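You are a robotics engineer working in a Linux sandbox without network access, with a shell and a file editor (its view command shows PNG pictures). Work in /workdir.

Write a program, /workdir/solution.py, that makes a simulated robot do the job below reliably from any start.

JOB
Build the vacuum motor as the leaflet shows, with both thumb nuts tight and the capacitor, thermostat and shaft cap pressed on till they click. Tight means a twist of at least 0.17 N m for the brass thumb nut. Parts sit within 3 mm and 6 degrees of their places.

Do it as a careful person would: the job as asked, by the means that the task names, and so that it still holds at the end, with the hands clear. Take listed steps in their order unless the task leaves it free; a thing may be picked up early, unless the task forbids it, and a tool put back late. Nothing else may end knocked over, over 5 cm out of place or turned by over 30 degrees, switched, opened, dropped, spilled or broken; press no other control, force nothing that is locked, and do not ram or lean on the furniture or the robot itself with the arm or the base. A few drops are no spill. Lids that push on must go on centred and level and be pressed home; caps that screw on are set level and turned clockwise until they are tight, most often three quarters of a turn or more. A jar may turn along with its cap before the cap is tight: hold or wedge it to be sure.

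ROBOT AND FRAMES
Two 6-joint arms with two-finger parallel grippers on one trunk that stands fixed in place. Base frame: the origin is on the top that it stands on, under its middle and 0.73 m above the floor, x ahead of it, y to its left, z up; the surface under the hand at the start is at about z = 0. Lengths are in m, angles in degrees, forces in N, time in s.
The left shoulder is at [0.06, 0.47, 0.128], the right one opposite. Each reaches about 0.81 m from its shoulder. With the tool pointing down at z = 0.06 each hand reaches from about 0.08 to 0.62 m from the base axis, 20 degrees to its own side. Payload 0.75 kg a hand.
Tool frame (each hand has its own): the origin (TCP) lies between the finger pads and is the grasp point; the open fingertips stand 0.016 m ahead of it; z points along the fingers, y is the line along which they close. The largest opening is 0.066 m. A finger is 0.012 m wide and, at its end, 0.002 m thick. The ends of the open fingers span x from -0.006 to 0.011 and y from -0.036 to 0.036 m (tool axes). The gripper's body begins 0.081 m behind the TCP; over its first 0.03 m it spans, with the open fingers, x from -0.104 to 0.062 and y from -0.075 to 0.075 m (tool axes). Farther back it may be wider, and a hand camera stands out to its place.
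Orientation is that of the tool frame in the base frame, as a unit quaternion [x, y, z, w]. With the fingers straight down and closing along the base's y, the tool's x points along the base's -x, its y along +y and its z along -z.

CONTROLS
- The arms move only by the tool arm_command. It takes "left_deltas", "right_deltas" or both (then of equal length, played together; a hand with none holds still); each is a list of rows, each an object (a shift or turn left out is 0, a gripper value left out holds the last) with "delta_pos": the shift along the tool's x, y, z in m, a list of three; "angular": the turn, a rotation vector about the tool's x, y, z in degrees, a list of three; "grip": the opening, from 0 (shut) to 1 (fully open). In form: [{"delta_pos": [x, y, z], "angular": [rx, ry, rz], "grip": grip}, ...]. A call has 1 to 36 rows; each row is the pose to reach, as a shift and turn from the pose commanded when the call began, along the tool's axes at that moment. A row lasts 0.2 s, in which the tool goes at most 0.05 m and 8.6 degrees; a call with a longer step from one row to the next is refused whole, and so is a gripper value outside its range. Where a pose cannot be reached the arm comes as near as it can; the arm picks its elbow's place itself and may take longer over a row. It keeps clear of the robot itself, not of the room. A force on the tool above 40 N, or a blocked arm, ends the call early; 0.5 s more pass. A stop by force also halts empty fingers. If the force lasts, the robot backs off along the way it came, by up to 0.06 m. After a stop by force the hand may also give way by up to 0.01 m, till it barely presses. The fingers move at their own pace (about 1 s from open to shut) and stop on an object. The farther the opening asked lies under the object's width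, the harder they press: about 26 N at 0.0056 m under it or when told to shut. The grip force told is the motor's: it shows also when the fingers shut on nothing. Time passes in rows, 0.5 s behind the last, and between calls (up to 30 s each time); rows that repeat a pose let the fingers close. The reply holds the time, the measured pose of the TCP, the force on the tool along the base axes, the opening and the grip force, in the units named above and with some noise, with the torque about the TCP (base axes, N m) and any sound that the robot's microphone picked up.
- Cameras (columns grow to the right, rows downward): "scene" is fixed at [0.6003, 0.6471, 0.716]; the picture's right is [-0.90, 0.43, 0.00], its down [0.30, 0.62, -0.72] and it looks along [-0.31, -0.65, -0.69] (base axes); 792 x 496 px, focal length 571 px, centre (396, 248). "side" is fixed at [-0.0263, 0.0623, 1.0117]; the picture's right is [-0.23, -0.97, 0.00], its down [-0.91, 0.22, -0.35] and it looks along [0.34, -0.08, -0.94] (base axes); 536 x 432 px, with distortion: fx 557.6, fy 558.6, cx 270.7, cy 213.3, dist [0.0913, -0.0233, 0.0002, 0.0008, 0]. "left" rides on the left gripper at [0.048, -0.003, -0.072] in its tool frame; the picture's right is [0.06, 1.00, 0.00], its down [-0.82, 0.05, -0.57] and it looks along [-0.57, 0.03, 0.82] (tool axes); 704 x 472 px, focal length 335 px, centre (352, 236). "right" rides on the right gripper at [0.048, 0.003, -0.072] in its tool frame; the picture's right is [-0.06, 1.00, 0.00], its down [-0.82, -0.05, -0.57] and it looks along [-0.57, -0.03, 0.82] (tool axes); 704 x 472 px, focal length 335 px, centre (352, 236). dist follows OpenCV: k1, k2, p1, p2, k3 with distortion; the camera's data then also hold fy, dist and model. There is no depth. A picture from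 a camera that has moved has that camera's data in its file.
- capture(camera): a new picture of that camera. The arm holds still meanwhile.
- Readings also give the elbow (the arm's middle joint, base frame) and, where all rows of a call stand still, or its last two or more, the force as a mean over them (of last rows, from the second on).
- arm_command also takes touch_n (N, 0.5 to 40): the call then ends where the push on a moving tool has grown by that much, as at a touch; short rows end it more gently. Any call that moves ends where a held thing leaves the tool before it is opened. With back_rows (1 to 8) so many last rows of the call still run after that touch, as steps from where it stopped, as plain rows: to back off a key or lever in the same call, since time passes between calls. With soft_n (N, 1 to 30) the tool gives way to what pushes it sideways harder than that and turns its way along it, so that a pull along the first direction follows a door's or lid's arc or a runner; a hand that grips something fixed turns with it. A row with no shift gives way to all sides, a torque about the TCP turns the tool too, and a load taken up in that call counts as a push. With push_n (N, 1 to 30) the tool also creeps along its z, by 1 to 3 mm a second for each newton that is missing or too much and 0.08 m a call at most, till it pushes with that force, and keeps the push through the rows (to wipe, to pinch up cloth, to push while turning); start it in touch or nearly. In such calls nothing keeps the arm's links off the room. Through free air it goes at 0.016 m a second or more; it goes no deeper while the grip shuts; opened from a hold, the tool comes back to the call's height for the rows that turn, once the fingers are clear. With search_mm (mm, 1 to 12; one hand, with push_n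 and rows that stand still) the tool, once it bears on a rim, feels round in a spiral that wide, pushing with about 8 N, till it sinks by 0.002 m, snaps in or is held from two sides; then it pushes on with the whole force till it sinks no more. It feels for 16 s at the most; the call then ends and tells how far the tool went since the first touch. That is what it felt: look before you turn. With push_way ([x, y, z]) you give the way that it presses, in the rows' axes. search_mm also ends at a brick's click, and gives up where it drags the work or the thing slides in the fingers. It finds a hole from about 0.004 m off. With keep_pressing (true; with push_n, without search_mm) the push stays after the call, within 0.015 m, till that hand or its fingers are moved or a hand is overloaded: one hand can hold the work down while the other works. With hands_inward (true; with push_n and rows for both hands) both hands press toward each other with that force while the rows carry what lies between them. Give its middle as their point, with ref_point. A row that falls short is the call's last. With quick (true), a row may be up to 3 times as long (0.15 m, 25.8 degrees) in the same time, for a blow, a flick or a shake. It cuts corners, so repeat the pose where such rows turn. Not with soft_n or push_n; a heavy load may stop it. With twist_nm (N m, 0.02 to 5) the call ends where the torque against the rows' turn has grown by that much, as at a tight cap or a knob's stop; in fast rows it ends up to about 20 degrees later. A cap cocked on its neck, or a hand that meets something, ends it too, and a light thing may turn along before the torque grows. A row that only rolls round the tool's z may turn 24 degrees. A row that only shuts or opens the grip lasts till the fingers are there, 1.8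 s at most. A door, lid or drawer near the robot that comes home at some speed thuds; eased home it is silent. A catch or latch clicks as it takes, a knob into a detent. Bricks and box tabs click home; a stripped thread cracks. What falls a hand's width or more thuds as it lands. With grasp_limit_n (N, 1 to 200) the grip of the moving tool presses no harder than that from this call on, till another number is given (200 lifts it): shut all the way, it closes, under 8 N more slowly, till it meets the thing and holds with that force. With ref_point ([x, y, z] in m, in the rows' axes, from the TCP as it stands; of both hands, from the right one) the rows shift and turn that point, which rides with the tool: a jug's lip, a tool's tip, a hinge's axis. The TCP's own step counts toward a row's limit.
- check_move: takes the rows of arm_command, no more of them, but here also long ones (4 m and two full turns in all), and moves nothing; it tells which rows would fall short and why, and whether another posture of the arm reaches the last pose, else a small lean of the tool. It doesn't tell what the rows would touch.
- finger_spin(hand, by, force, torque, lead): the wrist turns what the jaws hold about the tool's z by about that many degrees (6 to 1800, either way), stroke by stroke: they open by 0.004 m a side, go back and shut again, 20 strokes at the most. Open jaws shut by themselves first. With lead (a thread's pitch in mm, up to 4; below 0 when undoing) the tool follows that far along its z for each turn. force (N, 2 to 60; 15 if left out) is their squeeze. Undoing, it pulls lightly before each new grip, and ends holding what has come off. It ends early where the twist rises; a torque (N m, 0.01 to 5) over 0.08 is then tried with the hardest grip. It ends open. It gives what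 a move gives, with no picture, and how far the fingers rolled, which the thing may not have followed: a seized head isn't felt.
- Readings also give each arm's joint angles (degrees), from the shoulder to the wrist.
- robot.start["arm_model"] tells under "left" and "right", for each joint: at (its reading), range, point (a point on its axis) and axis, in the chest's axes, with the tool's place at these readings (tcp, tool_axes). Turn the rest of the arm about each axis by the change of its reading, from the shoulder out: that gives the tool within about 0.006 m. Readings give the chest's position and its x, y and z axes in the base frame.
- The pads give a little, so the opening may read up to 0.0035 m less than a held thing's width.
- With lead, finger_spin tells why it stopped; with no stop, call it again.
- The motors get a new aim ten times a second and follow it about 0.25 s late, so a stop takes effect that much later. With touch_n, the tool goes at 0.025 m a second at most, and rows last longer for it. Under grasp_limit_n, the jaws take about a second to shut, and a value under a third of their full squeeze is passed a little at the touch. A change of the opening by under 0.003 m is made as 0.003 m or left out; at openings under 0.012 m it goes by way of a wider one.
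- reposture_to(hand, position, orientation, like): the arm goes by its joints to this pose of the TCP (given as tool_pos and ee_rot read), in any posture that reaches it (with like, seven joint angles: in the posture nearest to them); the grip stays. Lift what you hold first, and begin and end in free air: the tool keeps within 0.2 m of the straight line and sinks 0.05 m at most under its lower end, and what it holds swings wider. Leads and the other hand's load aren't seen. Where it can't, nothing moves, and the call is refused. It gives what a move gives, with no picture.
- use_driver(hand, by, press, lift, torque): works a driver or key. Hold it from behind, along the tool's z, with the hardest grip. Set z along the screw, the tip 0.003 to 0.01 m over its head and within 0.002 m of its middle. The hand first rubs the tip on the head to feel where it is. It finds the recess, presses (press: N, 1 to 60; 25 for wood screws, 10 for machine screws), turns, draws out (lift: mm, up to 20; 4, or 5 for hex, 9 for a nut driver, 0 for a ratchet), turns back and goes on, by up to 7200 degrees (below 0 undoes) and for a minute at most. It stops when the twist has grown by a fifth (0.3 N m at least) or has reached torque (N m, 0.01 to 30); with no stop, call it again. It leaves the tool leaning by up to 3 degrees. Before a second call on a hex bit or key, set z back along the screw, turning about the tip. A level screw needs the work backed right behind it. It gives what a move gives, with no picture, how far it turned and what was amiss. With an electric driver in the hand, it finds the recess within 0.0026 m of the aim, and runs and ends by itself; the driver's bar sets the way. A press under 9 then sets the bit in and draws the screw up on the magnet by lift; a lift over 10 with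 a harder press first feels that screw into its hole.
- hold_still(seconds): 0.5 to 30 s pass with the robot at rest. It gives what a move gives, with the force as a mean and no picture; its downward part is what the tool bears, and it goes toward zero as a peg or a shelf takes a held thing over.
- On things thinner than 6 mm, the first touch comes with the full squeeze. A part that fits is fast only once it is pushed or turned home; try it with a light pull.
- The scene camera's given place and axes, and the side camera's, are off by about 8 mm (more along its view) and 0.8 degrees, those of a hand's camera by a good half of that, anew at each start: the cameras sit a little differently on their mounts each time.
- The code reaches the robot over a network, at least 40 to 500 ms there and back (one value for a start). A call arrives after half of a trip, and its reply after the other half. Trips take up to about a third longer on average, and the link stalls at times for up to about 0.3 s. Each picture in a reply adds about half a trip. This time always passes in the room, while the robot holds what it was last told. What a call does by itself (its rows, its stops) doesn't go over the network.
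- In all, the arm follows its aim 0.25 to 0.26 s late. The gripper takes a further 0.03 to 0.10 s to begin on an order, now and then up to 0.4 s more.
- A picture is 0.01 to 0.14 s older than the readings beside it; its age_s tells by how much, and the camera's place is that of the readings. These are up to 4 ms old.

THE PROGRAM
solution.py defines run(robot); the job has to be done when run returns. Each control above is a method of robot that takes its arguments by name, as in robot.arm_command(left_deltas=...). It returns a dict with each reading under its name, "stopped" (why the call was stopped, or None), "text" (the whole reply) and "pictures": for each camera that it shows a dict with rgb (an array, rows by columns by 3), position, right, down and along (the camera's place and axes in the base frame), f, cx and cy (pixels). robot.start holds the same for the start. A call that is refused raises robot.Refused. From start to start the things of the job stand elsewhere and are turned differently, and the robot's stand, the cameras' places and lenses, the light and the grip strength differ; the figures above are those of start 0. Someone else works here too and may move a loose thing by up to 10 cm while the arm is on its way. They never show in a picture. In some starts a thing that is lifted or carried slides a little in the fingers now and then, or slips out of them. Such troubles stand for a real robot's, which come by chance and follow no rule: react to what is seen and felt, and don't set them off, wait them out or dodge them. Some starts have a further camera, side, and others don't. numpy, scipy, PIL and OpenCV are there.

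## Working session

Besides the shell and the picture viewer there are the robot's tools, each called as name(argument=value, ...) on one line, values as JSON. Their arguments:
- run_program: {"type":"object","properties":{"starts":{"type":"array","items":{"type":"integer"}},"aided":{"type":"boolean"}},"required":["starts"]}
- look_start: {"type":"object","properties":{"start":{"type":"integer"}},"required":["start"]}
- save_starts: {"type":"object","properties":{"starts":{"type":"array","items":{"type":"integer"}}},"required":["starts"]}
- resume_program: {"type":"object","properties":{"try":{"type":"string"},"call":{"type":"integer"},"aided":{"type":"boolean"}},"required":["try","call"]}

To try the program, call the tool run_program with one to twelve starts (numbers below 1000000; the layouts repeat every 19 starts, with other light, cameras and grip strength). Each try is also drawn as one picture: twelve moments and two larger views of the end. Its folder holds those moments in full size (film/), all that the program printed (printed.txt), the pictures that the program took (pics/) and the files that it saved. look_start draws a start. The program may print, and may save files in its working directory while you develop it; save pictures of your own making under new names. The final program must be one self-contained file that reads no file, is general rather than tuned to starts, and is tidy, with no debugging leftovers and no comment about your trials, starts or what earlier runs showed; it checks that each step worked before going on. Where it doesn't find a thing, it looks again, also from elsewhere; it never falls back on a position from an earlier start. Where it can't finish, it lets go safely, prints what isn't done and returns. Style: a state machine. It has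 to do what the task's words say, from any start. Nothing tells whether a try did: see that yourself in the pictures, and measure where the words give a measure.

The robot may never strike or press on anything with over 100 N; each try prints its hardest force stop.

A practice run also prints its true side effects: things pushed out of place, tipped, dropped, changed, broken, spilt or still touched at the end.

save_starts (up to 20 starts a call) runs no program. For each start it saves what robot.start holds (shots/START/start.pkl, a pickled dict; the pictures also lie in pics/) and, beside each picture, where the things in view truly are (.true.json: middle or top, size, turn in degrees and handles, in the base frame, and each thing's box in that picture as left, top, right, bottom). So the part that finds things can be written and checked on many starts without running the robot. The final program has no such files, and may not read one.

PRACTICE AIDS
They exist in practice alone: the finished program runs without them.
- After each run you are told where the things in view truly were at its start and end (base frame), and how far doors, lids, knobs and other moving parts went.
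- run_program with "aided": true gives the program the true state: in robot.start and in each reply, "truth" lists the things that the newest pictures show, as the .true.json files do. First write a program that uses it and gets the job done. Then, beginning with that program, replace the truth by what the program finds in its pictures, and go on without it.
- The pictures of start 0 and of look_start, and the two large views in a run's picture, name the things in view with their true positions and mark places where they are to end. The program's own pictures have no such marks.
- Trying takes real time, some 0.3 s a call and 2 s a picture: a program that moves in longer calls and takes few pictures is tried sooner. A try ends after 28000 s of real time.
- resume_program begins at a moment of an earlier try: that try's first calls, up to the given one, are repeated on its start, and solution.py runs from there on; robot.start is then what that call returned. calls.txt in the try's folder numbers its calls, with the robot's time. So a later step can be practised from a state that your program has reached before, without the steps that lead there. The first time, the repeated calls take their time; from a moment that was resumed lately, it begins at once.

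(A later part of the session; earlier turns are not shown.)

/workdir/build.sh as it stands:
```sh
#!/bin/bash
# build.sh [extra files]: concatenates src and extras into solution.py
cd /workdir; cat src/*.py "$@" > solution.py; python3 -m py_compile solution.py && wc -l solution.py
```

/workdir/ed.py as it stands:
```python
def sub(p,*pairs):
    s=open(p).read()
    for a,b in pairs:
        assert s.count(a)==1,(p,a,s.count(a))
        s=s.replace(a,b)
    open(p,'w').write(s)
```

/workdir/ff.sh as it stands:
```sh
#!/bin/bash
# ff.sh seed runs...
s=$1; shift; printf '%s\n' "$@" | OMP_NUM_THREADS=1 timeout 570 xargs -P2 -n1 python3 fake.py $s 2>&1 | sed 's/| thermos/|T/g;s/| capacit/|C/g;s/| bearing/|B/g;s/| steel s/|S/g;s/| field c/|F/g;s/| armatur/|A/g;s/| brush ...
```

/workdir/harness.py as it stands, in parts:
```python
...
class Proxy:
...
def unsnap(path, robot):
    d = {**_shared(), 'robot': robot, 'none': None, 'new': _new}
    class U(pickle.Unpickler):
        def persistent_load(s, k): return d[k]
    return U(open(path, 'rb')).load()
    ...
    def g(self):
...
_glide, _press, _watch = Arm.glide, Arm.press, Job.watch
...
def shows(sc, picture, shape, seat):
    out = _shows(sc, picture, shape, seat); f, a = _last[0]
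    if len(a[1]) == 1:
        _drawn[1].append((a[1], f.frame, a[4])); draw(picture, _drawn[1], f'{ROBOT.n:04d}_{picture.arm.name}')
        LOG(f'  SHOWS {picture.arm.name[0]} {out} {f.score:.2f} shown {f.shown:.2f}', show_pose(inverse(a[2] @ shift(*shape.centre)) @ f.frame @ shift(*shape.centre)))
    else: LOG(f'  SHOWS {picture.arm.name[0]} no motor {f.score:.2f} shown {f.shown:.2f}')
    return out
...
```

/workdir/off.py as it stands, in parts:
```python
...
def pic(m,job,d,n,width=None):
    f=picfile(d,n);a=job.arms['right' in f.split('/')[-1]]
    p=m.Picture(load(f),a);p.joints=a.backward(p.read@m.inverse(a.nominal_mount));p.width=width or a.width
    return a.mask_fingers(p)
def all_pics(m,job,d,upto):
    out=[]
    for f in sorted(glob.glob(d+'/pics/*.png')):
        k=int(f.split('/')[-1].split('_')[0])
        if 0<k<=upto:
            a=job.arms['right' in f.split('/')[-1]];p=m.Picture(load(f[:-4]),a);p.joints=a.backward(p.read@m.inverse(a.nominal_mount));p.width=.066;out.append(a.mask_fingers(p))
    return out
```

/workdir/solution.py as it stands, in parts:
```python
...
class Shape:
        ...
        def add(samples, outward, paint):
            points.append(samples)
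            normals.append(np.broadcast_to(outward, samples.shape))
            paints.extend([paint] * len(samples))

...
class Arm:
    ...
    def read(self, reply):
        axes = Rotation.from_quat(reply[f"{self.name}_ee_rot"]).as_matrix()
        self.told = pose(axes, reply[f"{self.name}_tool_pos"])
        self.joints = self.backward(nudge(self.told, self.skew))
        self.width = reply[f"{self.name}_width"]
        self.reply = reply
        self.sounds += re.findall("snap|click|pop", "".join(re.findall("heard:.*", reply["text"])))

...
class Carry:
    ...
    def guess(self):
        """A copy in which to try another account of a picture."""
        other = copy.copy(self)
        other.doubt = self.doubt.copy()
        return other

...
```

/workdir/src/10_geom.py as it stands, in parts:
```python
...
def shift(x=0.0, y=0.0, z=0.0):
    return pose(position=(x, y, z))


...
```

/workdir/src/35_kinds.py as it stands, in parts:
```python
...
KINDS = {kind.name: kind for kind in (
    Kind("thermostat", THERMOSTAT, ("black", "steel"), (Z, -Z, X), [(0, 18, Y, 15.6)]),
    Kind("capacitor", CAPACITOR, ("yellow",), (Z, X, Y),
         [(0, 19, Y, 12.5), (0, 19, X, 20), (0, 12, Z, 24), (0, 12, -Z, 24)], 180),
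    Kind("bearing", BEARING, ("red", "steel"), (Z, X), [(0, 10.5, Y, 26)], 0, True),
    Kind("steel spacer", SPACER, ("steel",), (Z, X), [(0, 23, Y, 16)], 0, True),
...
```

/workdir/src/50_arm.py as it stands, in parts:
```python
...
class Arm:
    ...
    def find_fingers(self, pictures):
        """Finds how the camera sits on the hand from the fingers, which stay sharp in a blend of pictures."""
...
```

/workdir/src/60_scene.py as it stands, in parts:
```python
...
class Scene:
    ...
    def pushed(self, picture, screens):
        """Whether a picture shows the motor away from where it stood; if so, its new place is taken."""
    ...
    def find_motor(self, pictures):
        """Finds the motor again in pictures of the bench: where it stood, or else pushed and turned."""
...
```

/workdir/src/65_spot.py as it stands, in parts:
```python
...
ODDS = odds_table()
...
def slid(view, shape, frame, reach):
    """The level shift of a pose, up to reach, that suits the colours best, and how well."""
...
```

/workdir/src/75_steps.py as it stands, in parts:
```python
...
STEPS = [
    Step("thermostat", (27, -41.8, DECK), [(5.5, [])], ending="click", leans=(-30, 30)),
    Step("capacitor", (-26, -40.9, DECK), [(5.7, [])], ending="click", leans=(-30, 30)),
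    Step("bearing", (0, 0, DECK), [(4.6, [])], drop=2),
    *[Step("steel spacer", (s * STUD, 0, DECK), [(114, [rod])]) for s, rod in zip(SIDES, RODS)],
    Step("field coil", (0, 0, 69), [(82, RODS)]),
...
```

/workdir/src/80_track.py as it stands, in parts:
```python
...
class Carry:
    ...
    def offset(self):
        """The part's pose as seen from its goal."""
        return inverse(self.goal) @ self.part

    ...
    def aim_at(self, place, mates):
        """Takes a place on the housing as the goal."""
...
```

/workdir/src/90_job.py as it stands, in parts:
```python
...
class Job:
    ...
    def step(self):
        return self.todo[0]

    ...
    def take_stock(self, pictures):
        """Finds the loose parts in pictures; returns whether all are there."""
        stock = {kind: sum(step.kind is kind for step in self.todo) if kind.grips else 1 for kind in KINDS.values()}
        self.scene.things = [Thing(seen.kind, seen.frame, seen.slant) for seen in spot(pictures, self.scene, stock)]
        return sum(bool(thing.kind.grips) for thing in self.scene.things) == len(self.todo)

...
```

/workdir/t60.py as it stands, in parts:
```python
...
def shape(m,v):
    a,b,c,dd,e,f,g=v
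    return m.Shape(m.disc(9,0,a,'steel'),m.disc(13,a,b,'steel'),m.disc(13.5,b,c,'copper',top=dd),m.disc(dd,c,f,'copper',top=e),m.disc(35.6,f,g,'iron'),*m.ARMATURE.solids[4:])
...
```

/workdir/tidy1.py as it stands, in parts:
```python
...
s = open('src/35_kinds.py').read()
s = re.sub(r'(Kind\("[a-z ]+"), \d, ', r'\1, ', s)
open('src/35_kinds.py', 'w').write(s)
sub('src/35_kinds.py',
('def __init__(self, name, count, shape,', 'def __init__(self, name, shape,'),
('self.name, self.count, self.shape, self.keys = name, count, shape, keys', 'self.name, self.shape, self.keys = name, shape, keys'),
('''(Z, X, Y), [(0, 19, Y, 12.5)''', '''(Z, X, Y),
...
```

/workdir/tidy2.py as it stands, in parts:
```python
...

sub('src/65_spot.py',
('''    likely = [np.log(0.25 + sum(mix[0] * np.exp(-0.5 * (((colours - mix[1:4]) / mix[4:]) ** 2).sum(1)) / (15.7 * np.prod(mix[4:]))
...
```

```bash
cd /workdir && (./ff.sh 1 046_start61 046_start64 046_start65 046_start66 > /tmp/after.txt; for f in before after; do sed -E 's/cpu[0-9]+//; s/<[a-z_]+ [0-9]+s> //g; s/RRT([0-9]+):[0-9]+s/RRT\1/g' /tmp/$f.txt | sort > /tmp/$f.n; done; diff /tmp/before.n /tmp/after.n && echo SAME_DRY)
cat > lint.py <<'EOF'
import ast,collections,builtins,symtable
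src=open('solution.py').read();t=ast.parse(src)
names=collections.Counter(n.id for n in ast.walk(t) if isinstance(n,ast.Name) and isinstance(n.ctx,ast.Load))
attrs=collections.Counter(n.attr for n in ast.walk(t) if isinstance(n,ast.Attribute) and isinstance(n.ctx,ast.Load))
glob=set()
for n in t.body:
    if isinstance(n,(ast.FunctionDef,ast.ClassDef)): glob.add(n.name)
    elif isinstance(n,ast.Assign): glob|={x.id for tg in n.targets for x in ast.walk(tg) if isinstance(x,ast.Name)}
    elif isinstance(n,(ast.Import,ast.ImportFrom)): glob|={(a.asname or a.name) for a in n.names}
print('unused globals',[g for g in glob if not names[g]])
for c in ast.walk(t):
    if isinstance(c,ast.ClassDef):
        for f in c.body:
            if isinstance(f,ast.FunctionDef) and not f.name.startswith('__') and not attrs[f.name]: print('unused method',c.name,f.name)
print('unused attrs',{n.attr for n in ast.walk(t) if isinstance(n,ast.Attribute) and isinstance(n.ctx,ast.Store) and not attrs[n.attr]})
for f in ast.walk(t):
    if isinstance(f,ast.FunctionDef):
        used={n.id for n in ast.walk(f) if isinstance(n,ast.Name) and isinstance(n.ctx,ast.Load)}
        st={n.id for n in ast.walk(f) if isinstance(n,ast.Name) and isinstance(n.ctx,ast.Store)}|{a.arg for a in f.args.args}
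        u=st-used-{'_','self'}
        if u: print('unused local',f.name,u)
def walk(s):
    for y in s.get_symbols():
        if y.is_global() and y.is_referenced() and y.get_name() not in glob and not hasattr(builtins,y.get_name()): print('UNDEFINED',s.get_name(),y.get_name())
    for c in s.get_children(): walk(c)
walk(symtable.symtable(src,'s','exec'))
EOF
python3 lint.py
```

```text
SAME_DRY
unused globals []
unused attrs set()
unused local outline {'eye'}
UNDEFINED top s
UNDEFINED top t
UNDEFINED top angle
UNDEFINED top kind
UNDEFINED top i
UNDEFINED top z
UNDEFINED top x0
UNDEFINED top x1
UNDEFINED top y0
UNDEFINED top y1
UNDEFINED top piece
UNDEFINED top x
UNDEFINED top points
UNDEFINED top index
UNDEFINED top name
UNDEFINED top rod
```

```bash
cd /workdir && cat > same.py <<'EOF'
"compare perception of two source trees on recorded pictures"
import sys,types,glob,pickle
from dev import *
import off
def boot(src,run,n):
    mod=types.ModuleType('sol');sys.modules['sol']=mod;g=mod.__dict__
    for f in sorted(glob.glob(f'/workdir/{src}/*.py'))+['/workdir/harness.py']: exec(compile(open(f).read(),f,'exec'),g)
    g['fit_and_learn']=g['_fal'];g['Job'].examine=g['_exam']
    g['LOG']=lambda *a:None; g['ROBOT']=types.SimpleNamespace(n=0,t=0)
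    d=sorted(glob.glob(f'/workdir/runs/{run}*'))[0]
    job,state=g['unsnap'](f'{d}/snap/{n}.pkl',None);g['JOB']=job
    return mod,job,d,state
src=sys.argv[1];run='046_start66'
d=sorted(glob.glob(f'runs/{run}*'))[0]
snaps=sorted(int(f.split('/')[-1][:-4]) for f in glob.glob(d+'/snap/*.pkl'))
m,job,d,_=boot(src,run,snaps[1]);out=[]
out.append(sum(float(np.abs(k.shape.faces).sum()+k.shape.normals.sum()+len(k.shape.paints)+k.shape.edges.sum()) for k in m.KINDS.values()))
out.append(int(m.ODDS.astype(int).sum()))
P=off.all_pics(m,job,d,snaps[1])
job.arms[0].find_fingers(P[:8]);out.append(job.arms[0].mount.round(9).tolist())
job.take_stock(P[:8]+P[15:23]);out.append([(t.kind.name,t.frame.round(9).tolist()) for t in job.scene.things])
job.scene.find_motor(P[:8]);out.append(job.scene.housing.round(9).tolist())
out.append(job.scene.pushed(P[9],()));out.append(job.scene.shows(P[9],m.THERMOSTAT,m.STEPS[0].place))
caps=[int(l.split()[0]) for l in open(d+'/calls.txt') if 'capture' in l]
k=0
for n in snaps[2:]:
    m,job,d,state=boot(src,run,n) if k==0 else (m,*m.unsnap(f'{d}/snap/{n}.pkl',None)[:1],d,m.unsnap(f'{d}/snap/{n}.pkl',None)[1]);k+=1
    m.JOB=job
    if state in('insert','inspect'):
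        nxt=[c for c in caps if c>n][:2]
        pics={}
        for c in nxt:
            p=off.pic(m,job,d,c);pics[p.arm.name]=p
        if len(pics)<2: continue
        for a in job.arms: a.look=lambda a=a:pics[a.name]
        if state=='insert':
            h,mates=job.gates[0];job.carry.aim_at(m.shift(z=h)@job.seat,mates)
            try: r=m._watch(job)
            except m.Trouble as e: r=str(e)
            out.append((n,r if isinstance(r,str) else round(r,9),job.carry.offset.round(9).tolist()))
        else: out.append((n,[job.scene.shows(p,job.step.kind.shape,job.seat) for p in pics.values()]))
open(f'/tmp/same_{src}.txt','w').write('\n'.join(map(str,out)))
EOF
(OMP_NUM_THREADS=1 python3 same.py src & OMP_NUM_THREADS=1 python3 same.py src_bak_047pre; wait) 2>&1 | tail; wc /tmp/same_*.txt; cmp /tmp/same_src.txt /tmp/same_src_bak_047pre.txt && echo SAME_VISION; cut -c1-110 /tmp/same_src.txt | head -20
```

```text
  File "/workdir/harness.py", line 119, in shows
    _drawn[1].append((a[1], f.frame, a[4])); draw(picture, _drawn[1], f'{ROBOT.n:04d}_{picture.arm.name}')
                                             ~~~~^^^^^^^^^^^^^^^^^^^^^^^^^^^^^^^^^^^^^^^^^^^^^^^^^^^^^^^^^
  File "/workdir/harness.py", line 54, in draw
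    P, T = visible_edges(mem, fr, scr, limit=1500); uv = picture.project(apply(fr, P))
           ~~~~~~~~~~~~~^^^^^^^^^^^^^^^^^^^^^^^^^^
  File "/workdir/src_bak_047pre/40_see.py", line 84, in visible_edges
    for shape, place in members:
        ^^^^^^^^^^^^
ValueError: too many values to unpack (expected 2)
  47  837 9775 /tmp/same_src.txt
26433.51972244406
-3181738
[[0.064425769, -0.814274907, -0.576893141, 0.046495793], [0.997888139, 0.047770287, 0.04401433, -0.000934387],
[('end bracket', [[-0.032292253, -0.99943142, -0.009697763, 0.459571433], [0.999302688, -0.032467021, 0.018439
[[0.001432231, 0.999998974, 0.0, 0.319019306], [-0.999998974, 0.001432231, 0.0, 0.093933352], [0.0, 0.0, 1.0, 
False
False
(112, np.float64(0.00175105), [[0.999978599, 0.004785977, -0.004460486, -0.00102145], [-0.004765688, 0.9999783
(125, [np.True_, np.True_])
(185, np.float64(0.001441649), [[0.999958608, 0.006809384, 0.006034446, 0.000366315], [-0.006729258, 0.9998902
(199, [np.True_, np.True_])
(218, np.float64(0.001848592), [[0.999936702, 0.006138016, 0.009429587, -1.1152e-05], [-0.006076956, 0.9999604
(229, [np.True_, np.True_])
(248, np.float64(0.001351788), [[0.999998831, -6.7167e-05, 0.001527771, -0.001109509], [6.6237e-05, 0.99999981
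(266, [False, np.True_])
(286, np.float64(0.002052718), [[0.99989701, -0.004011194, 0.013779711, -5.266e-05], [0.003981179, 0.999989644
(304, [False, np.True_])
(322, np.float64(0.002062351), [[0.999973841, 0.007028888, -0.001706453, -0.002122719], [-0.007014263, 0.99993
(338, [np.True_, np.True_])
(378, np.float64(0.00075694), [[0.999301619, -0.002321271, -0.037294579, 0.000469542], [0.002837058, 0.9999009cmp: /tmp/same_src_bak_047pre.txt: No such file or directory
```

```bash
cd /workdir && sed -i "s/g\['LOG'\]=lambda \*a:None;/g['LOG']=g['draw']=lambda *a:None;/" same.py && (OMP_NUM_THREADS=1 python3 same.py src & OMP_NUM_THREADS=1 python3 same.py src_bak_047pre; wait) 2>&1 | tail; wc /tmp/same_*.txt; cmp /tmp/same_src.txt /tmp/same_src_bak_047pre.txt && echo SAME_VISION; cp -r src src_bak_047; ./build.sh; grep -n -i "open(\|pickle\|truth\|print(\|start [0-9]\|trial\b" solution.py
```

```text
   47   837  9775 /tmp/same_src.txt
   47   837  9775 /tmp/same_src_bak_047pre.txt
   94  1674 19550 total
SAME_VISION
2539 solution.py
1094:        self.put_housing(max(trials, key=lambda trial: trial[0])[1], (10, 10, 4))
1458:        trials = sorted((slid(view, kind.shape, frame, reach) for frame in group), key=lambda trial: -trial[0])
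1459:        others = [trial for trial in trials if np.linalg.norm(gap(trial[1], trials[0][1])[3:]) > 0.7]
1460:        rough += [(*trial, slant) for trial in (trials if thorough and not slant else trials[:1] + others[:not slant])]
1461:    least = max(0.5, 0.6 * max(trial[0] for trial in rough))
1607:    return max(turned, key=lambda trial: trial[0])[1]
2529:            print(f"Stopped, since {self.troubles[-1]}. Not fitted: {', '.join(step.kind.name for step in self.todo)}.")
2532:            print(f"The motor is built; the thumb nuts took {twists} N m.")
2534:            print(f"Not confirmed: {doubt}.")
```

```bash
cd /workdir && sed -i -E 's/\btrials\b/guesses/g; s/\btrial\b/guess/g' src/60_scene.py src/65_spot.py && python3 - <<'EOF'
from ed import sub
sub('src/65_spot.py',
('''        guesses = sorted((slid(view, kind.shape, frame, reach) for frame in group), key=lambda guess: -guess[0])
''','''        guesses = sorted((slid(view, kind.shape, frame, reach) for frame in group), key=lambda guess: -guess[0])
'''),
('''        rough += [(*guess, slant) for guess in (guesses if thorough and not slant else guesses[:1] + others[:not slant])]
''','''        chosen = guesses if thorough and not slant else guesses[:1] + others[:not slant]
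        rough += [(*guess, slant) for guess in chosen]
'''))
EOF
./build.sh; awk 'length>120' solution.py; OMP_NUM_THREADS=1 python3 same.py src; cmp /tmp/same_src.txt /tmp/same_src_bak_047pre.txt && echo SAME_VISION; rm -rf src_bak_047; cp -r src src_bak_047; cp solution.py sol_047.py; md5sum solution.py; tail -5 solution.py
```

```text
2540 solution.py
SAME_VISION
170d7015b49717061293a7faaeb2cedd  solution.py


def run(robot):
    job = Job(robot)
    job.run(job.survey)
```

run_program(starts=[73,74,75,76,77,78,79,80,81,82,83,84], aided=false)

```text
start 73: the program ran to its end; ended at 2215 s after 1208 calls; force stops 0; side effects: none; picture: runs/047_start73/film.png
truly, at the start (base frame, m): motor housing middle [0.364, 0.051, 0.092], turned -177.0 degrees; ball bearing middle [0.249, -0.047, 0.018], turned -29.0 degrees; ball bearing middle [0.156, -0.015, 0.012], turned -123.0 degrees; long steel spacer middle [0.279, 0.397, 0.028], turned 59.0 degrees; short nylon spacer middle [0.24, 0.013, 0.022], turned -122.0 degrees; long steel spacer middle [0.141, 0.278, 0.016], turned -89.0 degrees; short nylon spacer middle [0.334, -0.267, 0.022], turned 173.0 degrees; field coil middle [0.31, 0.315, 0.03], turned -90.0 degrees; armature middle [0.279, 0.229, 0.031], turned -100.0 degrees; brush plate middle [0.41, 0.255, 0.029], turned -90.0 degrees; carbon brush middle [0.44, -0.071, 0.021], turned 177.0 degrees; carbon brush middle [0.316, -0.162, 0.021], turned 127.0 degrees; end bracket middle [0.385, -0.11, 0.019], turned -90.0 degrees; cooling fan middle [0.268, -0.28, 0.024], turned -163.0 degrees; brass thumb nut middle [0.374, -0.276, 0.023], turned -12.0 degrees; brass thumb nut middle [0.267, -0.335, 0.023], turned 177.0 degrees
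truly, at the end (base frame, m): motor housing middle [0.363, 0.054, 0.092], turned -178.0 degrees; ball bearing middle [0.363, 0.054, 0.062], turned -70.0 degrees; long steel spacer middle [0.325, 0.052, 0.072], turned -90.0 degrees; short nylon spacer middle [0.401, 0.055, 0.142], turned -90.0 degrees; long steel spacer middle [0.401, 0.055, 0.072], turned 140.0 degrees; short nylon spacer middle [0.324, 0.052, 0.142], turned -166.0 degrees; field coil middle [0.363, 0.054, 0.099], turned 1.0 degrees; armature middle [0.363, 0.054, 0.124], turned 47.0 degrees; brush plate middle [0.362, 0.055, 0.127], turned -178.0 degrees; carbon brush middle [0.361, 0.086, 0.142], turned 2.0 degrees; carbon brush middle [0.363, 0.023, 0.142], turned -179.0 degrees; end bracket middle [0.362, 0.055, 0.159], turned 1.0 degrees; cooling fan middle [0.363, 0.054, 0.182], turned 93.0 degrees; brass thumb nut middle [0.401, 0.055, 0.169], turned 69.0 degrees; brass thumb nut middle [0.325, 0.053, 0.169], turned -132.0 degrees; red shaft cap middle [0.363, 0.054, 0.202], turned 30.0 degrees
The motor is built; the thumb nuts took 0.32 and 0.35 N m.

start 74: the program ran to its end; ended at 1979 s after 1219 calls; force stops 0; side effects: none; picture: runs/047_start74/film.png
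truly, at the start (base frame, m): motor housing middle [0.32, -0.01, 0.092], turned -90.0 degrees; ball bearing middle [0.354, 0.232, 0.018], turned -73.0 degrees; ball bearing middle [0.208, 0.013, 0.013], turned 95.0 degrees; long steel spacer middle [0.327, 0.363, 0.028], turned 124.0 degrees; short nylon spacer middle [0.237, -0.222, 0.022], turned 1.0 degrees; long steel spacer middle [0.265, 0.337, 0.028], turned -148.0 degrees; short nylon spacer middle [0.202, -0.116, 0.01], turned 32.0 degrees; field coil middle [0.429, 0.335, 0.03], turned -53.0 degrees; armature middle [0.324, 0.159, 0.031], turned -175.0 degrees; brush plate middle [0.46, 0.205, 0.029], turned -90.0 degrees; carbon brush middle [0.51, -0.201, 0.021], turned -174.0 degrees; carbon brush middle [0.453, -0.07, 0.021], turned 173.0 degrees; end bracket middle [0.456, 0.035, 0.019], turned -107.0 degrees; cooling fan middle [0.322, -0.386, 0.024], turned -178.0 degrees; brass thumb nut middle [0.269, -0.186, 0.023], turned -107.0 degrees; brass thumb nut middle [0.377, -0.243, 0.023], turned 133.0 degrees
truly, at the end (base frame, m): motor housing middle [0.324, -0.01, 0.092], turned -89.0 degrees; ball bearing middle [0.324, -0.011, 0.164], turned -97.0 degrees; ball bearing middle [0.324, -0.01, 0.062], turned -75.0 degrees; long steel spacer middle [0.324, -0.048, 0.072], turned 73.0 degrees; short nylon spacer middle [0.324, -0.048, 0.142], turned 1.0 degrees; long steel spacer middle [0.323, 0.029, 0.072], turned 83.0 degrees; short nylon spacer middle [0.324, 0.028, 0.142], turned -7.0 degrees; field coil middle [0.325, -0.011, 0.099], turned -90.0 degrees; armature middle [0.324, -0.01, 0.124], turned -23.0 degrees; brush plate middle [0.325, -0.009, 0.127], turned -90.0 degrees; carbon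 brush middle [0.357, -0.009, 0.142], turned -90.0 degrees; carbon brush middle [0.293, -0.009, 0.142], turned 91.0 degrees; end bracket middle [0.324, -0.011, 0.159], turned -90.0 degrees; cooling fan middle [0.324, -0.011, 0.182], turned -122.0 degrees; brass thumb nut middle [0.324, 0.028, 0.169], turned -106.0 degrees; brass thumb nut middle [0.324, -0.048, 0.169], turned 107.0 degrees
The motor is built; the thumb nuts took 0.29 and 0.32 N m.
Not confirmed: the fan was fitted, but not seen in its place afterwards.

start 75: the program ran to its end; ended at 2068 s after 1267 calls; force stops 0; side effects: none; picture: runs/047_start75/film.png
truly, at the start (base frame, m): motor housing middle [0.32, 0.09, 0.092], turned -90.0 degrees; ball bearing middle [0.233, 0.23, 0.018], turned -117.0 degrees; ball bearing middle [0.381, -0.152, 0.018], turned -9.0 degrees; long steel spacer middle [0.204, 0.273, 0.016], turned -54.0 degrees; short nylon spacer middle [0.202, -0.176, 0.01], turned -2.0 degrees; long steel spacer middle [0.181, 0.33, 0.016], turned -133.0 degrees; short nylon spacer middle [0.392, -0.235, 0.022], turned -3.0 degrees; field coil middle [0.416, 0.466, 0.03], turned 126.0 degrees; armature middle [0.44, 0.068, 0.031], turned -138.0 degrees; brush plate middle [0.46, 0.305, 0.029], turned -90.0 degrees; carbon brush middle [0.331, -0.12, 0.021], turned 24.0 degrees; carbon brush middle [0.499, 0.05, 0.021], turned -12.0 degrees; end bracket middle [0.435, -0.06, 0.019], turned -90.0 degrees; cooling fan middle [0.463, -0.167, 0.024], turned -145.0 degrees; brass thumb nut middle [0.223, -0.116, 0.023], turned 67.0 degrees; brass thumb nut middle [0.324, -0.271, 0.023], turned -15.0 degrees
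truly, at the end (base frame, m): motor housing middle [0.323, 0.087, 0.092], turned -92.0 degrees; ball bearing middle [0.323, 0.087, 0.062], turned -143.0 degrees; ball bearing middle [0.323, 0.087, 0.164], turned 113.0 degrees; long steel spacer middle [0.324, 0.125, 0.072], turned -22.0 degrees; short nylon spacer middle [0.325, 0.125, 0.142], turned -8.0 degrees; long steel spacer middle [0.321, 0.049, 0.072], turned 157.0 degrees; short nylon spacer middle [0.322, 0.049, 0.142], turned 25.0 degrees; field coil middle [0.323, 0.087, 0.099], turned 88.0 degrees; armature middle [0.323, 0.087, 0.124], turned -24.0 degrees; brush plate middle [0.323, 0.087, 0.127], turned -92.0 degrees; carbon brush middle [0.292, 0.087, 0.142], turned 88.0 degrees; carbon brush middle [0.356, 0.085, 0.142], turned -92.0 degrees; end bracket middle [0.323, 0.086, 0.159], turned -92.0 degrees; cooling fan middle [0.323, 0.087, 0.182], turned -47.0 degrees; brass thumb nut middle [0.324, 0.125, 0.169], turned 88.0 degrees; brass thumb nut middle [0.322, 0.049, 0.169], turned 55.0 degrees
The motor is built; the thumb nuts took 0.28 and 0.28 N m.

start 76: the program ran to its end; ended at 2045 s after 1112 calls; force stops 0; side effects: none; picture: runs/047_start76/film.png
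truly, at the start (base frame, m): motor housing middle [0.32, -0.01, 0.092], turned -90.0 degrees; ball bearing middle [0.201, 0.069, 0.006], turned 59.0 degrees; ball bearing middle [0.335, -0.269, 0.018], turned -4.0 degrees; long steel spacer middle [0.164, 0.183, 0.016], turned -170.0 degrees; short nylon spacer middle [0.385, -0.265, 0.022], turned 82.0 degrees; long steel spacer middle [0.225, 0.331, 0.028], turned 29.0 degrees; short nylon spacer middle [0.205, -0.022, 0.008], turned 90.0 degrees; field coil middle [0.38, 0.355, 0.03], turned -152.0 degrees; armature middle [0.347, 0.14, 0.03], turned 137.0 degrees; brush plate middle [0.46, 0.205, 0.029], turned -90.0 degrees; carbon brush middle [0.367, -0.181, 0.021], turned -65.0 degrees; carbon brush middle [0.482, 0.014, 0.021], turned 124.0 degrees; end bracket middle [0.435, -0.16, 0.019], turned -90.0 degrees; cooling fan middle [0.368, -0.362, 0.024], turned 114.0 degrees; brass thumb nut middle [0.44, -0.28, 0.023], turned -44.0 degrees; brass thumb nut middle [0.495, -0.297, 0.023], turned 94.0 degrees
truly, at the end (base frame, m): motor housing middle [0.32, -0.009, 0.092], turned -90.0 degrees; ball bearing middle [0.32, -0.009, 0.062], turned 76.0 degrees; ball bearing middle [0.319, -0.009, 0.164], turned 14.0 degrees; long steel spacer middle [0.32, 0.029, 0.072], turned -64.0 degrees; short nylon spacer middle [0.32, -0.047, 0.142], turned 101.0 degrees; long steel spacer middle [0.32, -0.048, 0.072], turned 113.0 degrees; short nylon spacer middle [0.32, 0.029, 0.142], turned -135.0 degrees; field coil middle [0.32, -0.01, 0.099], turned 90.0 degrees; armature middle [0.32, -0.009, 0.124], turned 0.0 degrees; brush plate middle [0.319, -0.01, 0.127], turned -90.0 degrees; carbon brush middle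 [0.288, -0.009, 0.142], turned 90.0 degrees; carbon brush middle [0.352, -0.01, 0.142], turned -91.0 degrees; end bracket middle [0.319, -0.009, 0.159], turned -90.0 degrees; cooling fan middle [0.32, -0.009, 0.182], turned 135.0 degrees; brass thumb nut middle [0.32, 0.029, 0.169], turned 33.0 degrees; brass thumb nut middle [0.32, -0.047, 0.169], turned 118.0 degrees
The motor is built; the thumb nuts took 0.28 and 0.27 N m.

start 77: the program ran to its end; ended at 1902 s after 1144 calls; force stops 0; side effects: none; picture: runs/047_start77/film.png
truly, at the start (base frame, m): motor housing middle [0.27, -0.01, 0.092], turned -90.0 degrees; ball bearing middle [0.158, -0.193, 0.013], turned -160.0 degrees; ball bearing middle [0.155, -0.026, 0.012], turned 162.0 degrees; long steel spacer middle [0.238, 0.392, 0.016], turned 98.0 degrees; short nylon spacer middle [0.155, -0.247, 0.01], turned -107.0 degrees; long steel spacer middle [0.132, 0.336, 0.016], turned -179.0 degrees; short nylon spacer middle [0.366, -0.295, 0.022], turned -13.0 degrees; field coil middle [0.341, 0.307, 0.03], turned -19.0 degrees; armature middle [0.442, 0.053, 0.031], turned 163.0 degrees; brush plate middle [0.41, 0.205, 0.029], turned -90.0 degrees; carbon brush middle [0.454, -0.006, 0.021], turned -5.0 degrees; carbon brush middle [0.306, -0.125, 0.021], turned -165.0 degrees; end bracket middle [0.405, -0.118, 0.019], turned -73.0 degrees; cooling fan middle [0.298, -0.389, 0.024], turned 42.0 degrees; brass thumb nut middle [0.225, -0.169, 0.023], turned 87.0 degrees; brass thumb nut middle [0.411, -0.25, 0.023], turned -48.0 degrees
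truly, at the end (base frame, m): motor housing middle [0.27, -0.01, 0.092], turned -91.0 degrees; ball bearing middle [0.27, -0.01, 0.164], turned 80.0 degrees; ball bearing middle [0.27, -0.01, 0.062], turned 162.0 degrees; long steel spacer middle [0.27, -0.049, 0.072], turned -66.0 degrees; short nylon spacer middle [0.27, 0.027, 0.142], turned 153.0 degrees; long steel spacer middle [0.27, 0.027, 0.072], turned -71.0 degrees; short nylon spacer middle [0.269, -0.048, 0.142], turned 14.0 degrees; field coil middle [0.271, -0.01, 0.099], turned -91.0 degrees; armature middle [0.27, -0.01, 0.124], turned -20.0 degrees; brush plate middle [0.27, -0.011, 0.127], turned -91.0 degrees; carbon brush middle [0.302, -0.011, 0.142], turned -91.0 degrees; carbon brush middle [0.238, -0.01, 0.142], turned 89.0 degrees; end bracket middle [0.269, -0.01, 0.159], turned -91.0 degrees; cooling fan middle [0.27, -0.01, 0.182], turned 90.0 degrees; brass thumb nut middle [0.271, 0.028, 0.169], turned 119.0 degrees; brass thumb nut middle [0.27, -0.048, 0.169], turned -2.0 degrees
The motor is built; the thumb nuts took 0.25 and 0.29 N m.

start 78: the program ran to its end; ended at 1832 s after 1184 calls; force stops 0; side effects: none; picture: runs/047_start78/film.png
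truly, at the start (base frame, m): motor housing middle [0.318, 0.085, 0.092], turned -90.0 degrees; ball bearing middle [0.28, 0.214, 0.018], turned -18.0 degrees; ball bearing middle [0.374, -0.283, 0.018], turned 163.0 degrees; long steel spacer middle [0.175, 0.339, 0.016], turned -57.0 degrees; short nylon spacer middle [0.258, -0.179, 0.022], turned 114.0 degrees; long steel spacer middle [0.233, 0.31, 0.028], turned 87.0 degrees; short nylon spacer middle [0.398, -0.225, 0.022], turned 7.0 degrees; field coil middle [0.365, 0.412, 0.03], turned -96.0 degrees; armature middle [0.359, -0.046, 0.031], turned -71.0 degrees; brush plate middle [0.458, 0.3, 0.029], turned -90.0 degrees; carbon brush middle [0.345, 0.279, 0.021], turned -30.0 degrees; carbon brush middle [0.428, -0.134, 0.021], turned -139.0 degrees; end bracket middle [0.471, 0.138, 0.019], turned -107.0 degrees; cooling fan middle [0.331, -0.159, 0.024], turned 30.0 degrees; brass thumb nut middle [0.225, -0.065, 0.023], turned -51.0 degrees; brass thumb nut middle [0.484, -0.182, 0.023], turned 90.0 degrees
truly, at the end (base frame, m): motor housing middle [0.317, 0.086, 0.092], turned -91.0 degrees; ball bearing middle [0.317, 0.086, 0.062], turned -64.0 degrees; ball bearing middle [0.317, 0.085, 0.164], turned -47.0 degrees; long steel spacer middle [0.317, 0.047, 0.072], turned 110.0 degrees; short nylon spacer middle [0.318, 0.123, 0.142], turned 132.0 degrees; long steel spacer middle [0.318, 0.124, 0.072], turned 168.0 degrees; short nylon spacer middle [0.316, 0.047, 0.142], turned 42.0 degrees; field coil middle [0.318, 0.085, 0.099], turned -90.0 degrees; armature middle [0.317, 0.086, 0.124], turned 134.0 degrees; brush plate middle [0.316, 0.085, 0.127], turned -91.0 degrees; carbon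 brush middle [0.284, 0.085, 0.142], turned 89.0 degrees; carbon brush middle [0.348, 0.084, 0.142], turned -91.0 degrees; end bracket middle [0.317, 0.085, 0.159], turned -92.0 degrees; cooling fan middle [0.317, 0.085, 0.182], turned 43.0 degrees; brass thumb nut middle [0.318, 0.124, 0.169], turned -26.0 degrees; brass thumb nut middle [0.317, 0.048, 0.169], turned 157.0 degrees
The motor is built; the thumb nuts took 0.28 and 0.31 N m.

start 79: the program ran to its end; ended at 2696 s after 1553 calls; force stops 2, the hardest at 40 N; side effects: none; picture: runs/047_start79/film.png
truly, at the start (base frame, m): motor housing middle [0.32, 0.09, 0.092], turned -90.0 degrees; ball bearing middle [0.314, -0.121, 0.018], turned 101.0 degrees; ball bearing middle [0.26, -0.15, 0.018], turned -99.0 degrees; long steel spacer middle [0.199, 0.258, 0.016], turned -114.0 degrees; short nylon spacer middle [0.444, -0.141, 0.022], turned -106.0 degrees; long steel spacer middle [0.215, 0.499, 0.016], turned -164.0 degrees; short nylon spacer middle [0.34, -0.269, 0.022], turned -117.0 degrees; field coil middle [0.392, 0.413, 0.03], turned 44.0 degrees; armature middle [0.344, 0.24, 0.031], turned 171.0 degrees; brush plate middle [0.463, 0.149, 0.029], turned 176.0 degrees; carbon brush middle [0.447, 0.052, 0.021], turned -121.0 degrees; carbon brush middle [0.378, -0.114, 0.021], turned 70.0 degrees; end bracket middle [0.426, -0.039, 0.019], turned -147.0 degrees; cooling fan middle [0.442, -0.214, 0.024], turned 144.0 degrees; brass thumb nut middle [0.361, -0.159, 0.023], turned -90.0 degrees; brass thumb nut middle [0.395, -0.33, 0.011], turned -110.0 degrees
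truly, at the end (base frame, m): motor housing middle [0.321, 0.089, 0.092], turned -91.0 degrees; ball bearing middle [0.321, 0.089, 0.062], turned -15.0 degrees; ball bearing middle [0.321, 0.089, 0.164], turned 179.0 degrees; long steel spacer middle [0.322, 0.127, 0.072], turned 147.0 degrees; short nylon spacer middle [0.322, 0.127, 0.142], turned -98.0 degrees; long steel spacer middle [0.32, 0.05, 0.072], turned 21.0 degrees; short nylon spacer middle [0.32, 0.051, 0.142], turned -93.0 degrees; field coil middle [0.321, 0.088, 0.099], turned -91.0 degrees; armature middle [0.321, 0.089, 0.124], turned -48.0 degrees; brush plate middle [0.32, 0.089, 0.127], turned -90.0 degrees; carbon brush middle [0.288, 0.089, 0.142], turned 89.0 degrees; carbon brush middle [0.352, 0.089, 0.142], turned -90.0 degrees; end bracket middle [0.32, 0.09, 0.159], turned -91.0 degrees; cooling fan middle [0.321, 0.089, 0.182], turned -127.0 degrees; brass thumb nut middle [0.321, 0.127, 0.169], turned -59.0 degrees; brass thumb nut middle [0.32, 0.051, 0.169], turned 140.0 degrees
The motor is built; the thumb nuts took 0.28 and 0.30 N m.

start 80: the program ran to its end; ended at 2048 s after 1148 calls; force stops 0; side effects: none; picture: runs/047_start80/film.png
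truly, at the start (base frame, m): motor housing middle [0.317, -0.075, 0.092], turned -89.0 degrees; ball bearing middle [0.18, 0.054, 0.006], turned 131.0 degrees; ball bearing middle [0.244, -0.296, 0.018], turned -76.0 degrees; long steel spacer middle [0.21, 0.128, 0.028], turned -87.0 degrees; short nylon spacer middle [0.288, -0.255, 0.022], turned 29.0 degrees; long steel spacer middle [0.297, 0.211, 0.028], turned -84.0 degrees; short nylon spacer middle [0.349, -0.451, 0.022], turned -30.0 degrees; field coil middle [0.466, 0.259, 0.03], turned -49.0 degrees; armature middle [0.478, 0.014, 0.031], turned 6.0 degrees; brush plate middle [0.401, 0.143, 0.029], turned 90.0 degrees; carbon brush middle [0.454, -0.098, 0.021], turned -71.0 degrees; carbon brush middle [0.332, -0.233, 0.021], turned -147.0 degrees; end bracket middle [0.468, -0.189, 0.019], turned 94.0 degrees; cooling fan middle [0.323, -0.399, 0.024], turned -96.0 degrees; brass thumb nut middle [0.488, -0.401, 0.023], turned 27.0 degrees; brass thumb nut middle [0.339, -0.314, 0.023], turned -105.0 degrees
truly, at the end (base frame, m): motor housing middle [0.317, -0.074, 0.092], turned -89.0 degrees; ball bearing middle [0.317, -0.074, 0.062], turned 48.0 degrees; long steel spacer middle [0.317, -0.036, 0.072], turned -160.0 degrees; short nylon spacer middle [0.317, -0.036, 0.142], turned 66.0 degrees; long steel spacer middle [0.318, -0.113, 0.072], turned -41.0 degrees; short nylon spacer middle [0.318, -0.112, 0.142], turned 18.0 degrees; field coil middle [0.317, -0.074, 0.099], turned -89.0 degrees; armature middle [0.318, -0.074, 0.124], turned 42.0 degrees; brush plate middle [0.318, -0.074, 0.127], turned -89.0 degrees; carbon brush middle [0.35, -0.075, 0.142], turned -90.0 degrees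; carbon brush middle [0.286, -0.075, 0.142], turned 91.0 degrees; end bracket middle [0.318, -0.074, 0.159], turned 90.0 degrees; cooling fan middle [0.317, -0.074, 0.182], turned -90.0 degrees; brass thumb nut middle [0.318, -0.112, 0.169], turned 66.0 degrees; brass thumb nut middle [0.317, -0.036, 0.169], turned -141.0 degrees; red shaft cap middle [0.318, -0.074, 0.202], turned -44.0 degrees
The motor is built; the thumb nuts took 0.33 and 0.29 N m.

start 81: the program ran to its end; ended at 1957 s after 1170 calls; force stops 0; side effects: none; picture: runs/047_start81/film.png
truly, at the start (base frame, m): motor housing middle [0.27, 0.04, 0.092], turned -90.0 degrees; ball bearing middle [0.348, 0.397, 0.018], turned -162.0 degrees; ball bearing middle [0.171, -0.108, 0.018], turned -121.0 degrees; long steel spacer middle [0.209, 0.418, 0.028], turned -21.0 degrees; short nylon spacer middle [0.243, 0.143, 0.022], turned 88.0 degrees; long steel spacer middle [0.129, 0.279, 0.016], turned -130.0 degrees; short nylon spacer middle [0.213, -0.124, 0.022], turned 20.0 degrees; field coil middle [0.31, 0.315, 0.03], turned -90.0 degrees; armature middle [0.4, 0.076, 0.031], turned -160.0 degrees; brush plate middle [0.41, 0.255, 0.029], turned -90.0 degrees; carbon brush middle [0.435, -0.028, 0.021], turned 99.0 degrees; carbon brush middle [0.314, -0.128, 0.021], turned -176.0 degrees; end bracket middle [0.406, -0.16, 0.019], turned 141.0 degrees; cooling fan middle [0.427, -0.273, 0.024], turned -43.0 degrees; brass thumb nut middle [0.226, -0.187, 0.023], turned 35.0 degrees; brass thumb nut middle [0.363, -0.25, 0.023], turned -10.0 degrees
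truly, at the end (base frame, m): motor housing middle [0.272, 0.038, 0.092], turned -91.0 degrees; ball bearing middle [0.272, 0.038, 0.062], turned -41.0 degrees; short nylon spacer middle [0.272, 0.076, 0.142], turned 46.0 degrees; long steel spacer middle [0.272, 0.077, 0.072], turned -15.0 degrees; short nylon spacer middle [0.27, 0.0, 0.142], turned 16.0 degrees; field coil middle [0.272, 0.037, 0.099], turned -91.0 degrees; armature middle [0.272, 0.038, 0.124], turned -41.0 degrees; brush plate middle [0.271, 0.037, 0.127], turned -91.0 degrees; carbon brush middle [0.303, 0.037, 0.142], turned -92.0 degrees; carbon brush middle [0.239, 0.037, 0.142], turned 89.0 degrees; end bracket middle [0.272, 0.039, 0.159], turned 89.0 degrees; cooling fan middle [0.272, 0.038, 0.182], turned 1.0 degrees; brass thumb nut middle [0.272, 0.076, 0.169], turned 13.0 degrees; brass thumb nut middle [0.271, 0.0, 0.169], turned -72.0 degrees; red shaft cap middle [0.272, 0.038, 0.202], turned -6.0 degrees; yellow capacitor middle [0.231, 0.064, 0.068], turned -90.0 degrees
The motor is built; the thumb nuts took 0.34 and 0.32 N m.

start 82: the program ran to its end; ended at 2654 s after 1359 calls; force stops 0; side effects: none; picture: runs/047_start82/film.png
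truly, at the start (base frame, m): motor housing middle [0.27, 0.09, 0.092], turned -90.0 degrees; ball bearing middle [0.307, 0.337, 0.018], turned 79.0 degrees; ball bearing middle [0.206, -0.084, 0.018], turned -111.0 degrees; long steel spacer middle [0.242, 0.352, 0.028], turned -179.0 degrees; short nylon spacer middle [0.153, 0.107, 0.01], turned -14.0 degrees; long steel spacer middle [0.173, 0.317, 0.028], turned 123.0 degrees; short nylon spacer middle [0.155, -0.007, 0.01], turned -165.0 degrees; field coil middle [0.354, 0.471, 0.026], turned -4.0 degrees; armature middle [0.291, 0.225, 0.031], turned 18.0 degrees; brush plate middle [0.41, 0.305, 0.029], turned -90.0 degrees; carbon brush middle [0.424, 0.006, 0.021], turned -26.0 degrees; carbon brush middle [0.385, -0.113, 0.021], turned 178.0 degrees; end bracket middle [0.417, 0.113, 0.019], turned -83.0 degrees; cooling fan middle [0.286, -0.218, 0.024], turned -34.0 degrees; brass thumb nut middle [0.215, -0.172, 0.023], turned 87.0 degrees; brass thumb nut middle [0.371, -0.237, 0.023], turned -141.0 degrees
truly, at the end (base frame, m): motor housing middle [0.27, 0.089, 0.092], turned -91.0 degrees; ball bearing middle [0.27, 0.089, 0.164], turned 45.0 degrees; ball bearing middle [0.27, 0.089, 0.062], turned 124.0 degrees; long steel spacer middle [0.27, 0.051, 0.072], turned -46.0 degrees; short nylon spacer middle [0.271, 0.127, 0.142], turned 77.0 degrees; long steel spacer middle [0.272, 0.127, 0.072], turned 3.0 degrees; short nylon spacer middle [0.269, 0.05, 0.142], turned 118.0 degrees; field coil middle [0.271, 0.089, 0.099], turned -91.0 degrees; armature middle [0.271, 0.089, 0.124], turned 135.0 degrees; brush plate middle [0.271, 0.09, 0.127], turned -91.0 degrees; carbon brush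 middle [0.239, 0.09, 0.142], turned 88.0 degrees; carbon brush middle [0.303, 0.089, 0.142], turned -91.0 degrees; end bracket middle [0.27, 0.088, 0.159], turned -92.0 degrees; cooling fan middle [0.271, 0.089, 0.182], turned 45.0 degrees; brass thumb nut middle [0.271, 0.127, 0.169], turned 70.0 degrees; brass thumb nut middle [0.27, 0.051, 0.169], turned -144.0 degrees
The motor is built; the thumb nuts took 0.33 and 0.31 N m.

start 83: the program ran to its end; ended at 1975 s after 1012 calls; force stops 0; side effects: none; picture: runs/047_start83/film.png
truly, at the start (base frame, m): motor housing middle [0.27, 0.04, 0.092], turned -90.0 degrees; ball bearing middle [0.325, 0.27, 0.018], turned -177.0 degrees; ball bearing middle [0.187, -0.155, 0.018], turned -4.0 degrees; long steel spacer middle [0.125, 0.35, 0.016], turned 39.0 degrees; short nylon spacer middle [0.249, -0.172, 0.022], turned 64.0 degrees; long steel spacer middle [0.174, 0.254, 0.028], turned 173.0 degrees; short nylon spacer middle [0.194, -0.113, 0.022], turned -67.0 degrees; field coil middle [0.385, 0.404, 0.03], turned 134.0 degrees; armature middle [0.285, -0.096, 0.031], turned 96.0 degrees; brush plate middle [0.41, 0.255, 0.029], turned -90.0 degrees; carbon brush middle [0.451, 0.088, 0.021], turned -136.0 degrees; carbon brush middle [0.43, 0.0, 0.021], turned -77.0 degrees; end bracket middle [0.395, -0.121, 0.019], turned 77.0 degrees; cooling fan middle [0.392, -0.285, 0.024], turned 159.0 degrees; brass thumb nut middle [0.322, -0.284, 0.023], turned -96.0 degrees; brass thumb nut middle [0.322, -0.339, 0.023], turned -40.0 degrees
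truly, at the end (base frame, m): motor housing middle [0.27, 0.039, 0.092], turned -92.0 degrees; ball bearing middle [0.271, 0.04, 0.164], turned 158.0 degrees; ball bearing middle [0.27, 0.039, 0.062], turned -109.0 degrees; long steel spacer middle [0.269, 0.001, 0.072], turned -56.0 degrees; short nylon spacer middle [0.269, 0.002, 0.142], turned 65.0 degrees; long steel spacer middle [0.271, 0.076, 0.072], turned -90.0 degrees; short nylon spacer middle [0.272, 0.077, 0.142], turned -60.0 degrees; field coil middle [0.27, 0.039, 0.099], turned 88.0 degrees; armature middle [0.271, 0.039, 0.124], turned 157.0 degrees; brush plate middle [0.27, 0.039, 0.127], turned -92.0 degrees; carbon brush middle [0.302, 0.038, 0.142], turned -92.0 degrees; carbon brush middle [0.238, 0.04, 0.142], turned 88.0 degrees; end bracket middle [0.271, 0.04, 0.159], turned 88.0 degrees; cooling fan middle [0.271, 0.039, 0.182], turned -137.0 degrees; brass thumb nut middle [0.272, 0.077, 0.169], turned -50.0 degrees; brass thumb nut middle [0.269, 0.001, 0.169], turned -13.0 degrees
The motor is built; the thumb nuts took 0.31 and 0.33 N m.

start 84: the program ran to its end; ended at 1732 s after 1083 calls; force stops 0; side effects: none; picture: runs/047_start84/film.png
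truly, at the start (base frame, m): motor housing middle [0.32, -0.01, 0.092], turned -90.0 degrees; ball bearing middle [0.206, 0.113, 0.013], turned 90.0 degrees; ball bearing middle [0.205, -0.082, 0.012], turned -47.0 degrees; long steel spacer middle [0.182, 0.215, 0.016], turned 180.0 degrees; short nylon spacer middle [0.227, -0.2, 0.022], turned -149.0 degrees; long steel spacer middle [0.241, 0.176, 0.028], turned -11.0 degrees; short nylon spacer middle [0.23, -0.245, 0.022], turned 134.0 degrees; field coil middle [0.356, 0.303, 0.03], turned 95.0 degrees; armature middle [0.371, 0.19, 0.03], turned -128.0 degrees; brush plate middle [0.46, 0.205, 0.029], turned -90.0 degrees; carbon brush middle [0.433, -0.172, 0.021], turned 179.0 degrees; carbon brush middle [0.404, -0.233, 0.021], turned -163.0 degrees; end bracket middle [0.478, -0.066, 0.019], turned -92.0 degrees; cooling fan middle [0.414, -0.348, 0.024], turned 105.0 degrees; brass thumb nut middle [0.206, 0.064, 0.012], turned 170.0 degrees; brass thumb nut middle [0.278, -0.239, 0.023], turned 54.0 degrees
truly, at the end (base frame, m): motor housing middle [0.322, -0.011, 0.092], turned -92.0 degrees; ball bearing middle [0.322, -0.012, 0.164], turned -15.0 degrees; ball bearing middle [0.322, -0.011, 0.062], turned 135.0 degrees; long steel spacer middle [0.321, -0.05, 0.072], turned -139.0 degrees; short nylon spacer middle [0.323, 0.026, 0.142], turned -128.0 degrees; long steel spacer middle [0.323, 0.026, 0.072], turned -114.0 degrees; short nylon spacer middle [0.321, -0.049, 0.142], turned 134.0 degrees; field coil middle [0.323, -0.012, 0.099], turned 89.0 degrees; armature middle [0.322, -0.012, 0.124], turned -3.0 degrees; brush plate middle [0.323, -0.012, 0.127], turned -92.0 degrees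; carbon brush middle [0.291, -0.011, 0.142], turned 88.0 degrees; carbon brush middle [0.355, -0.013, 0.142], turned -92.0 degrees; end bracket middle [0.321, -0.012, 0.159], turned -92.0 degrees; cooling fan middle [0.322, -0.012, 0.182], turned -1.0 degrees; brass thumb nut middle [0.323, 0.027, 0.169], turned -162.0 degrees; brass thumb nut middle [0.321, -0.049, 0.169], turned 59.0 degrees
The motor is built; the thumb nuts took 0.31 and 0.32 N m.
```

```bash
cd /workdir; cat ends.py; ls runs/047_start79 runs/047_start79/film; head -5 runs/047_start79/calls.txt; for r in runs/047_*; do echo $r $(grep -c reposture $r/calls.txt) ; grep -v "^ *[0-9]* .*\(arm_command\|capture\|reposture_to\)[^a-z]*$" $r/calls.txt | cut -c1-200 | head -3; done
```

```text
"end views of a batch from the last inspect pictures: ends.py RUN"
import cv2,glob,numpy as np,sys
ims=[]
for d in sorted(glob.glob(f'/workdir/runs/{sys.argv[1]}_*')):
    im=cv2.imread(sorted(glob.glob(d+'/film/*.png'))[-1])[20:260,170:490]
    im=cv2.resize(im,(400,300),interpolation=cv2.INTER_CUBIC);cv2.putText(im,d.split('_')[-1],(4,16),0,.55,(0,255,255),2);ims.append(im)
while len(ims)%4: ims.append(ims[0]*0)
cv2.imwrite('/workdir/v/a.png',np.vstack([np.hstack(ims[i:i+4]) for i in range(0,len(ims),4)]))
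runs/047_start79:
calls.txt
film
film.png
pics
printed.txt
solution.py

runs/047_start79/film:
00_0s.png
01_50s.png
02_138s.png
03_248s.png
04_395s.png
05_611s.png
06_908s.png
07_1119s.png
08_1383s.png
09_1794s.png
10_2205s.png
11_2696s.png
1 1.5 s reposture_to
2 3.7 s arm_command
3 5.3 s reposture_to
4 7.5 s arm_command
5 9.1 s arm_command
runs/047_start73 4
runs/047_start74 4
runs/047_start75 4
runs/047_start76 2
runs/047_start77 4
runs/047_start78 4
runs/047_start79 12
runs/047_start80 6
runs/047_start81 4
runs/047_start82 6
runs/047_start83 2
runs/047_start84 4
```

```bash
cd /workdir && python3 ends.py 047 && cat runs/047_start79/printed.txt | head; grep -n reposture runs/047_*/calls.txt | awk -F'[: ]' '$3>4 {print $1,$3,$4}' | sed 's/runs.047_//; s/.calls.txt//' | tr '\n' ';'; ls runs/047_start79/pics | head -8; ls runs/047_start79/pics | wc -l; cat runs/047_start79/pics/$(ls runs/047_start79/pics | grep json | sed -n 20p)
```

```text
The motor is built; the thumb nuts took 0.28 and 0.30 N m.
start73 124 278.1;start73 125 279.2;start74 1108 1819.0;start74 1110 1823.4;start75 248 490.2;start75 249 491.0;start77 152 288.2;start77 153 289.1;start78 607 1034.7;start78 608 1035.5;start79 368 717.7;start79 369 718.6;start79 431 828.3;start79 432 829.2;start79 642 1210.3;start79 644 1215.1;start79 762 1406.8;start79 765 1413.5;start79 1404 2444.7;start79 1405 2445.6;start80 82 185.0;start80 84 188.9;start80 844 1550.9;start80 847 1556.1;start81 405 758.4;start81 406 759.2;start82 136 325.3;start82 137 326.4;start82 1224 2375.1;start82 1227 2382.9;start84 978 1565.2;start84 980 1568.6;000_left.json
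000_left.png
000_right.json
000_right.png
000_scene.json
000_scene.png
000_side.json
000_side.png
824
{"position": [0.3294, -0.3979, 0.2947], "right": [0.0577, 0.9983, -0.0104], "down": [0.8629, -0.0445, 0.5034], "along": [0.5022, -0.0381, -0.8639], "f": 334.9, "cx": 352.0, "cy": 236.0, "age_s": 0.049}
```

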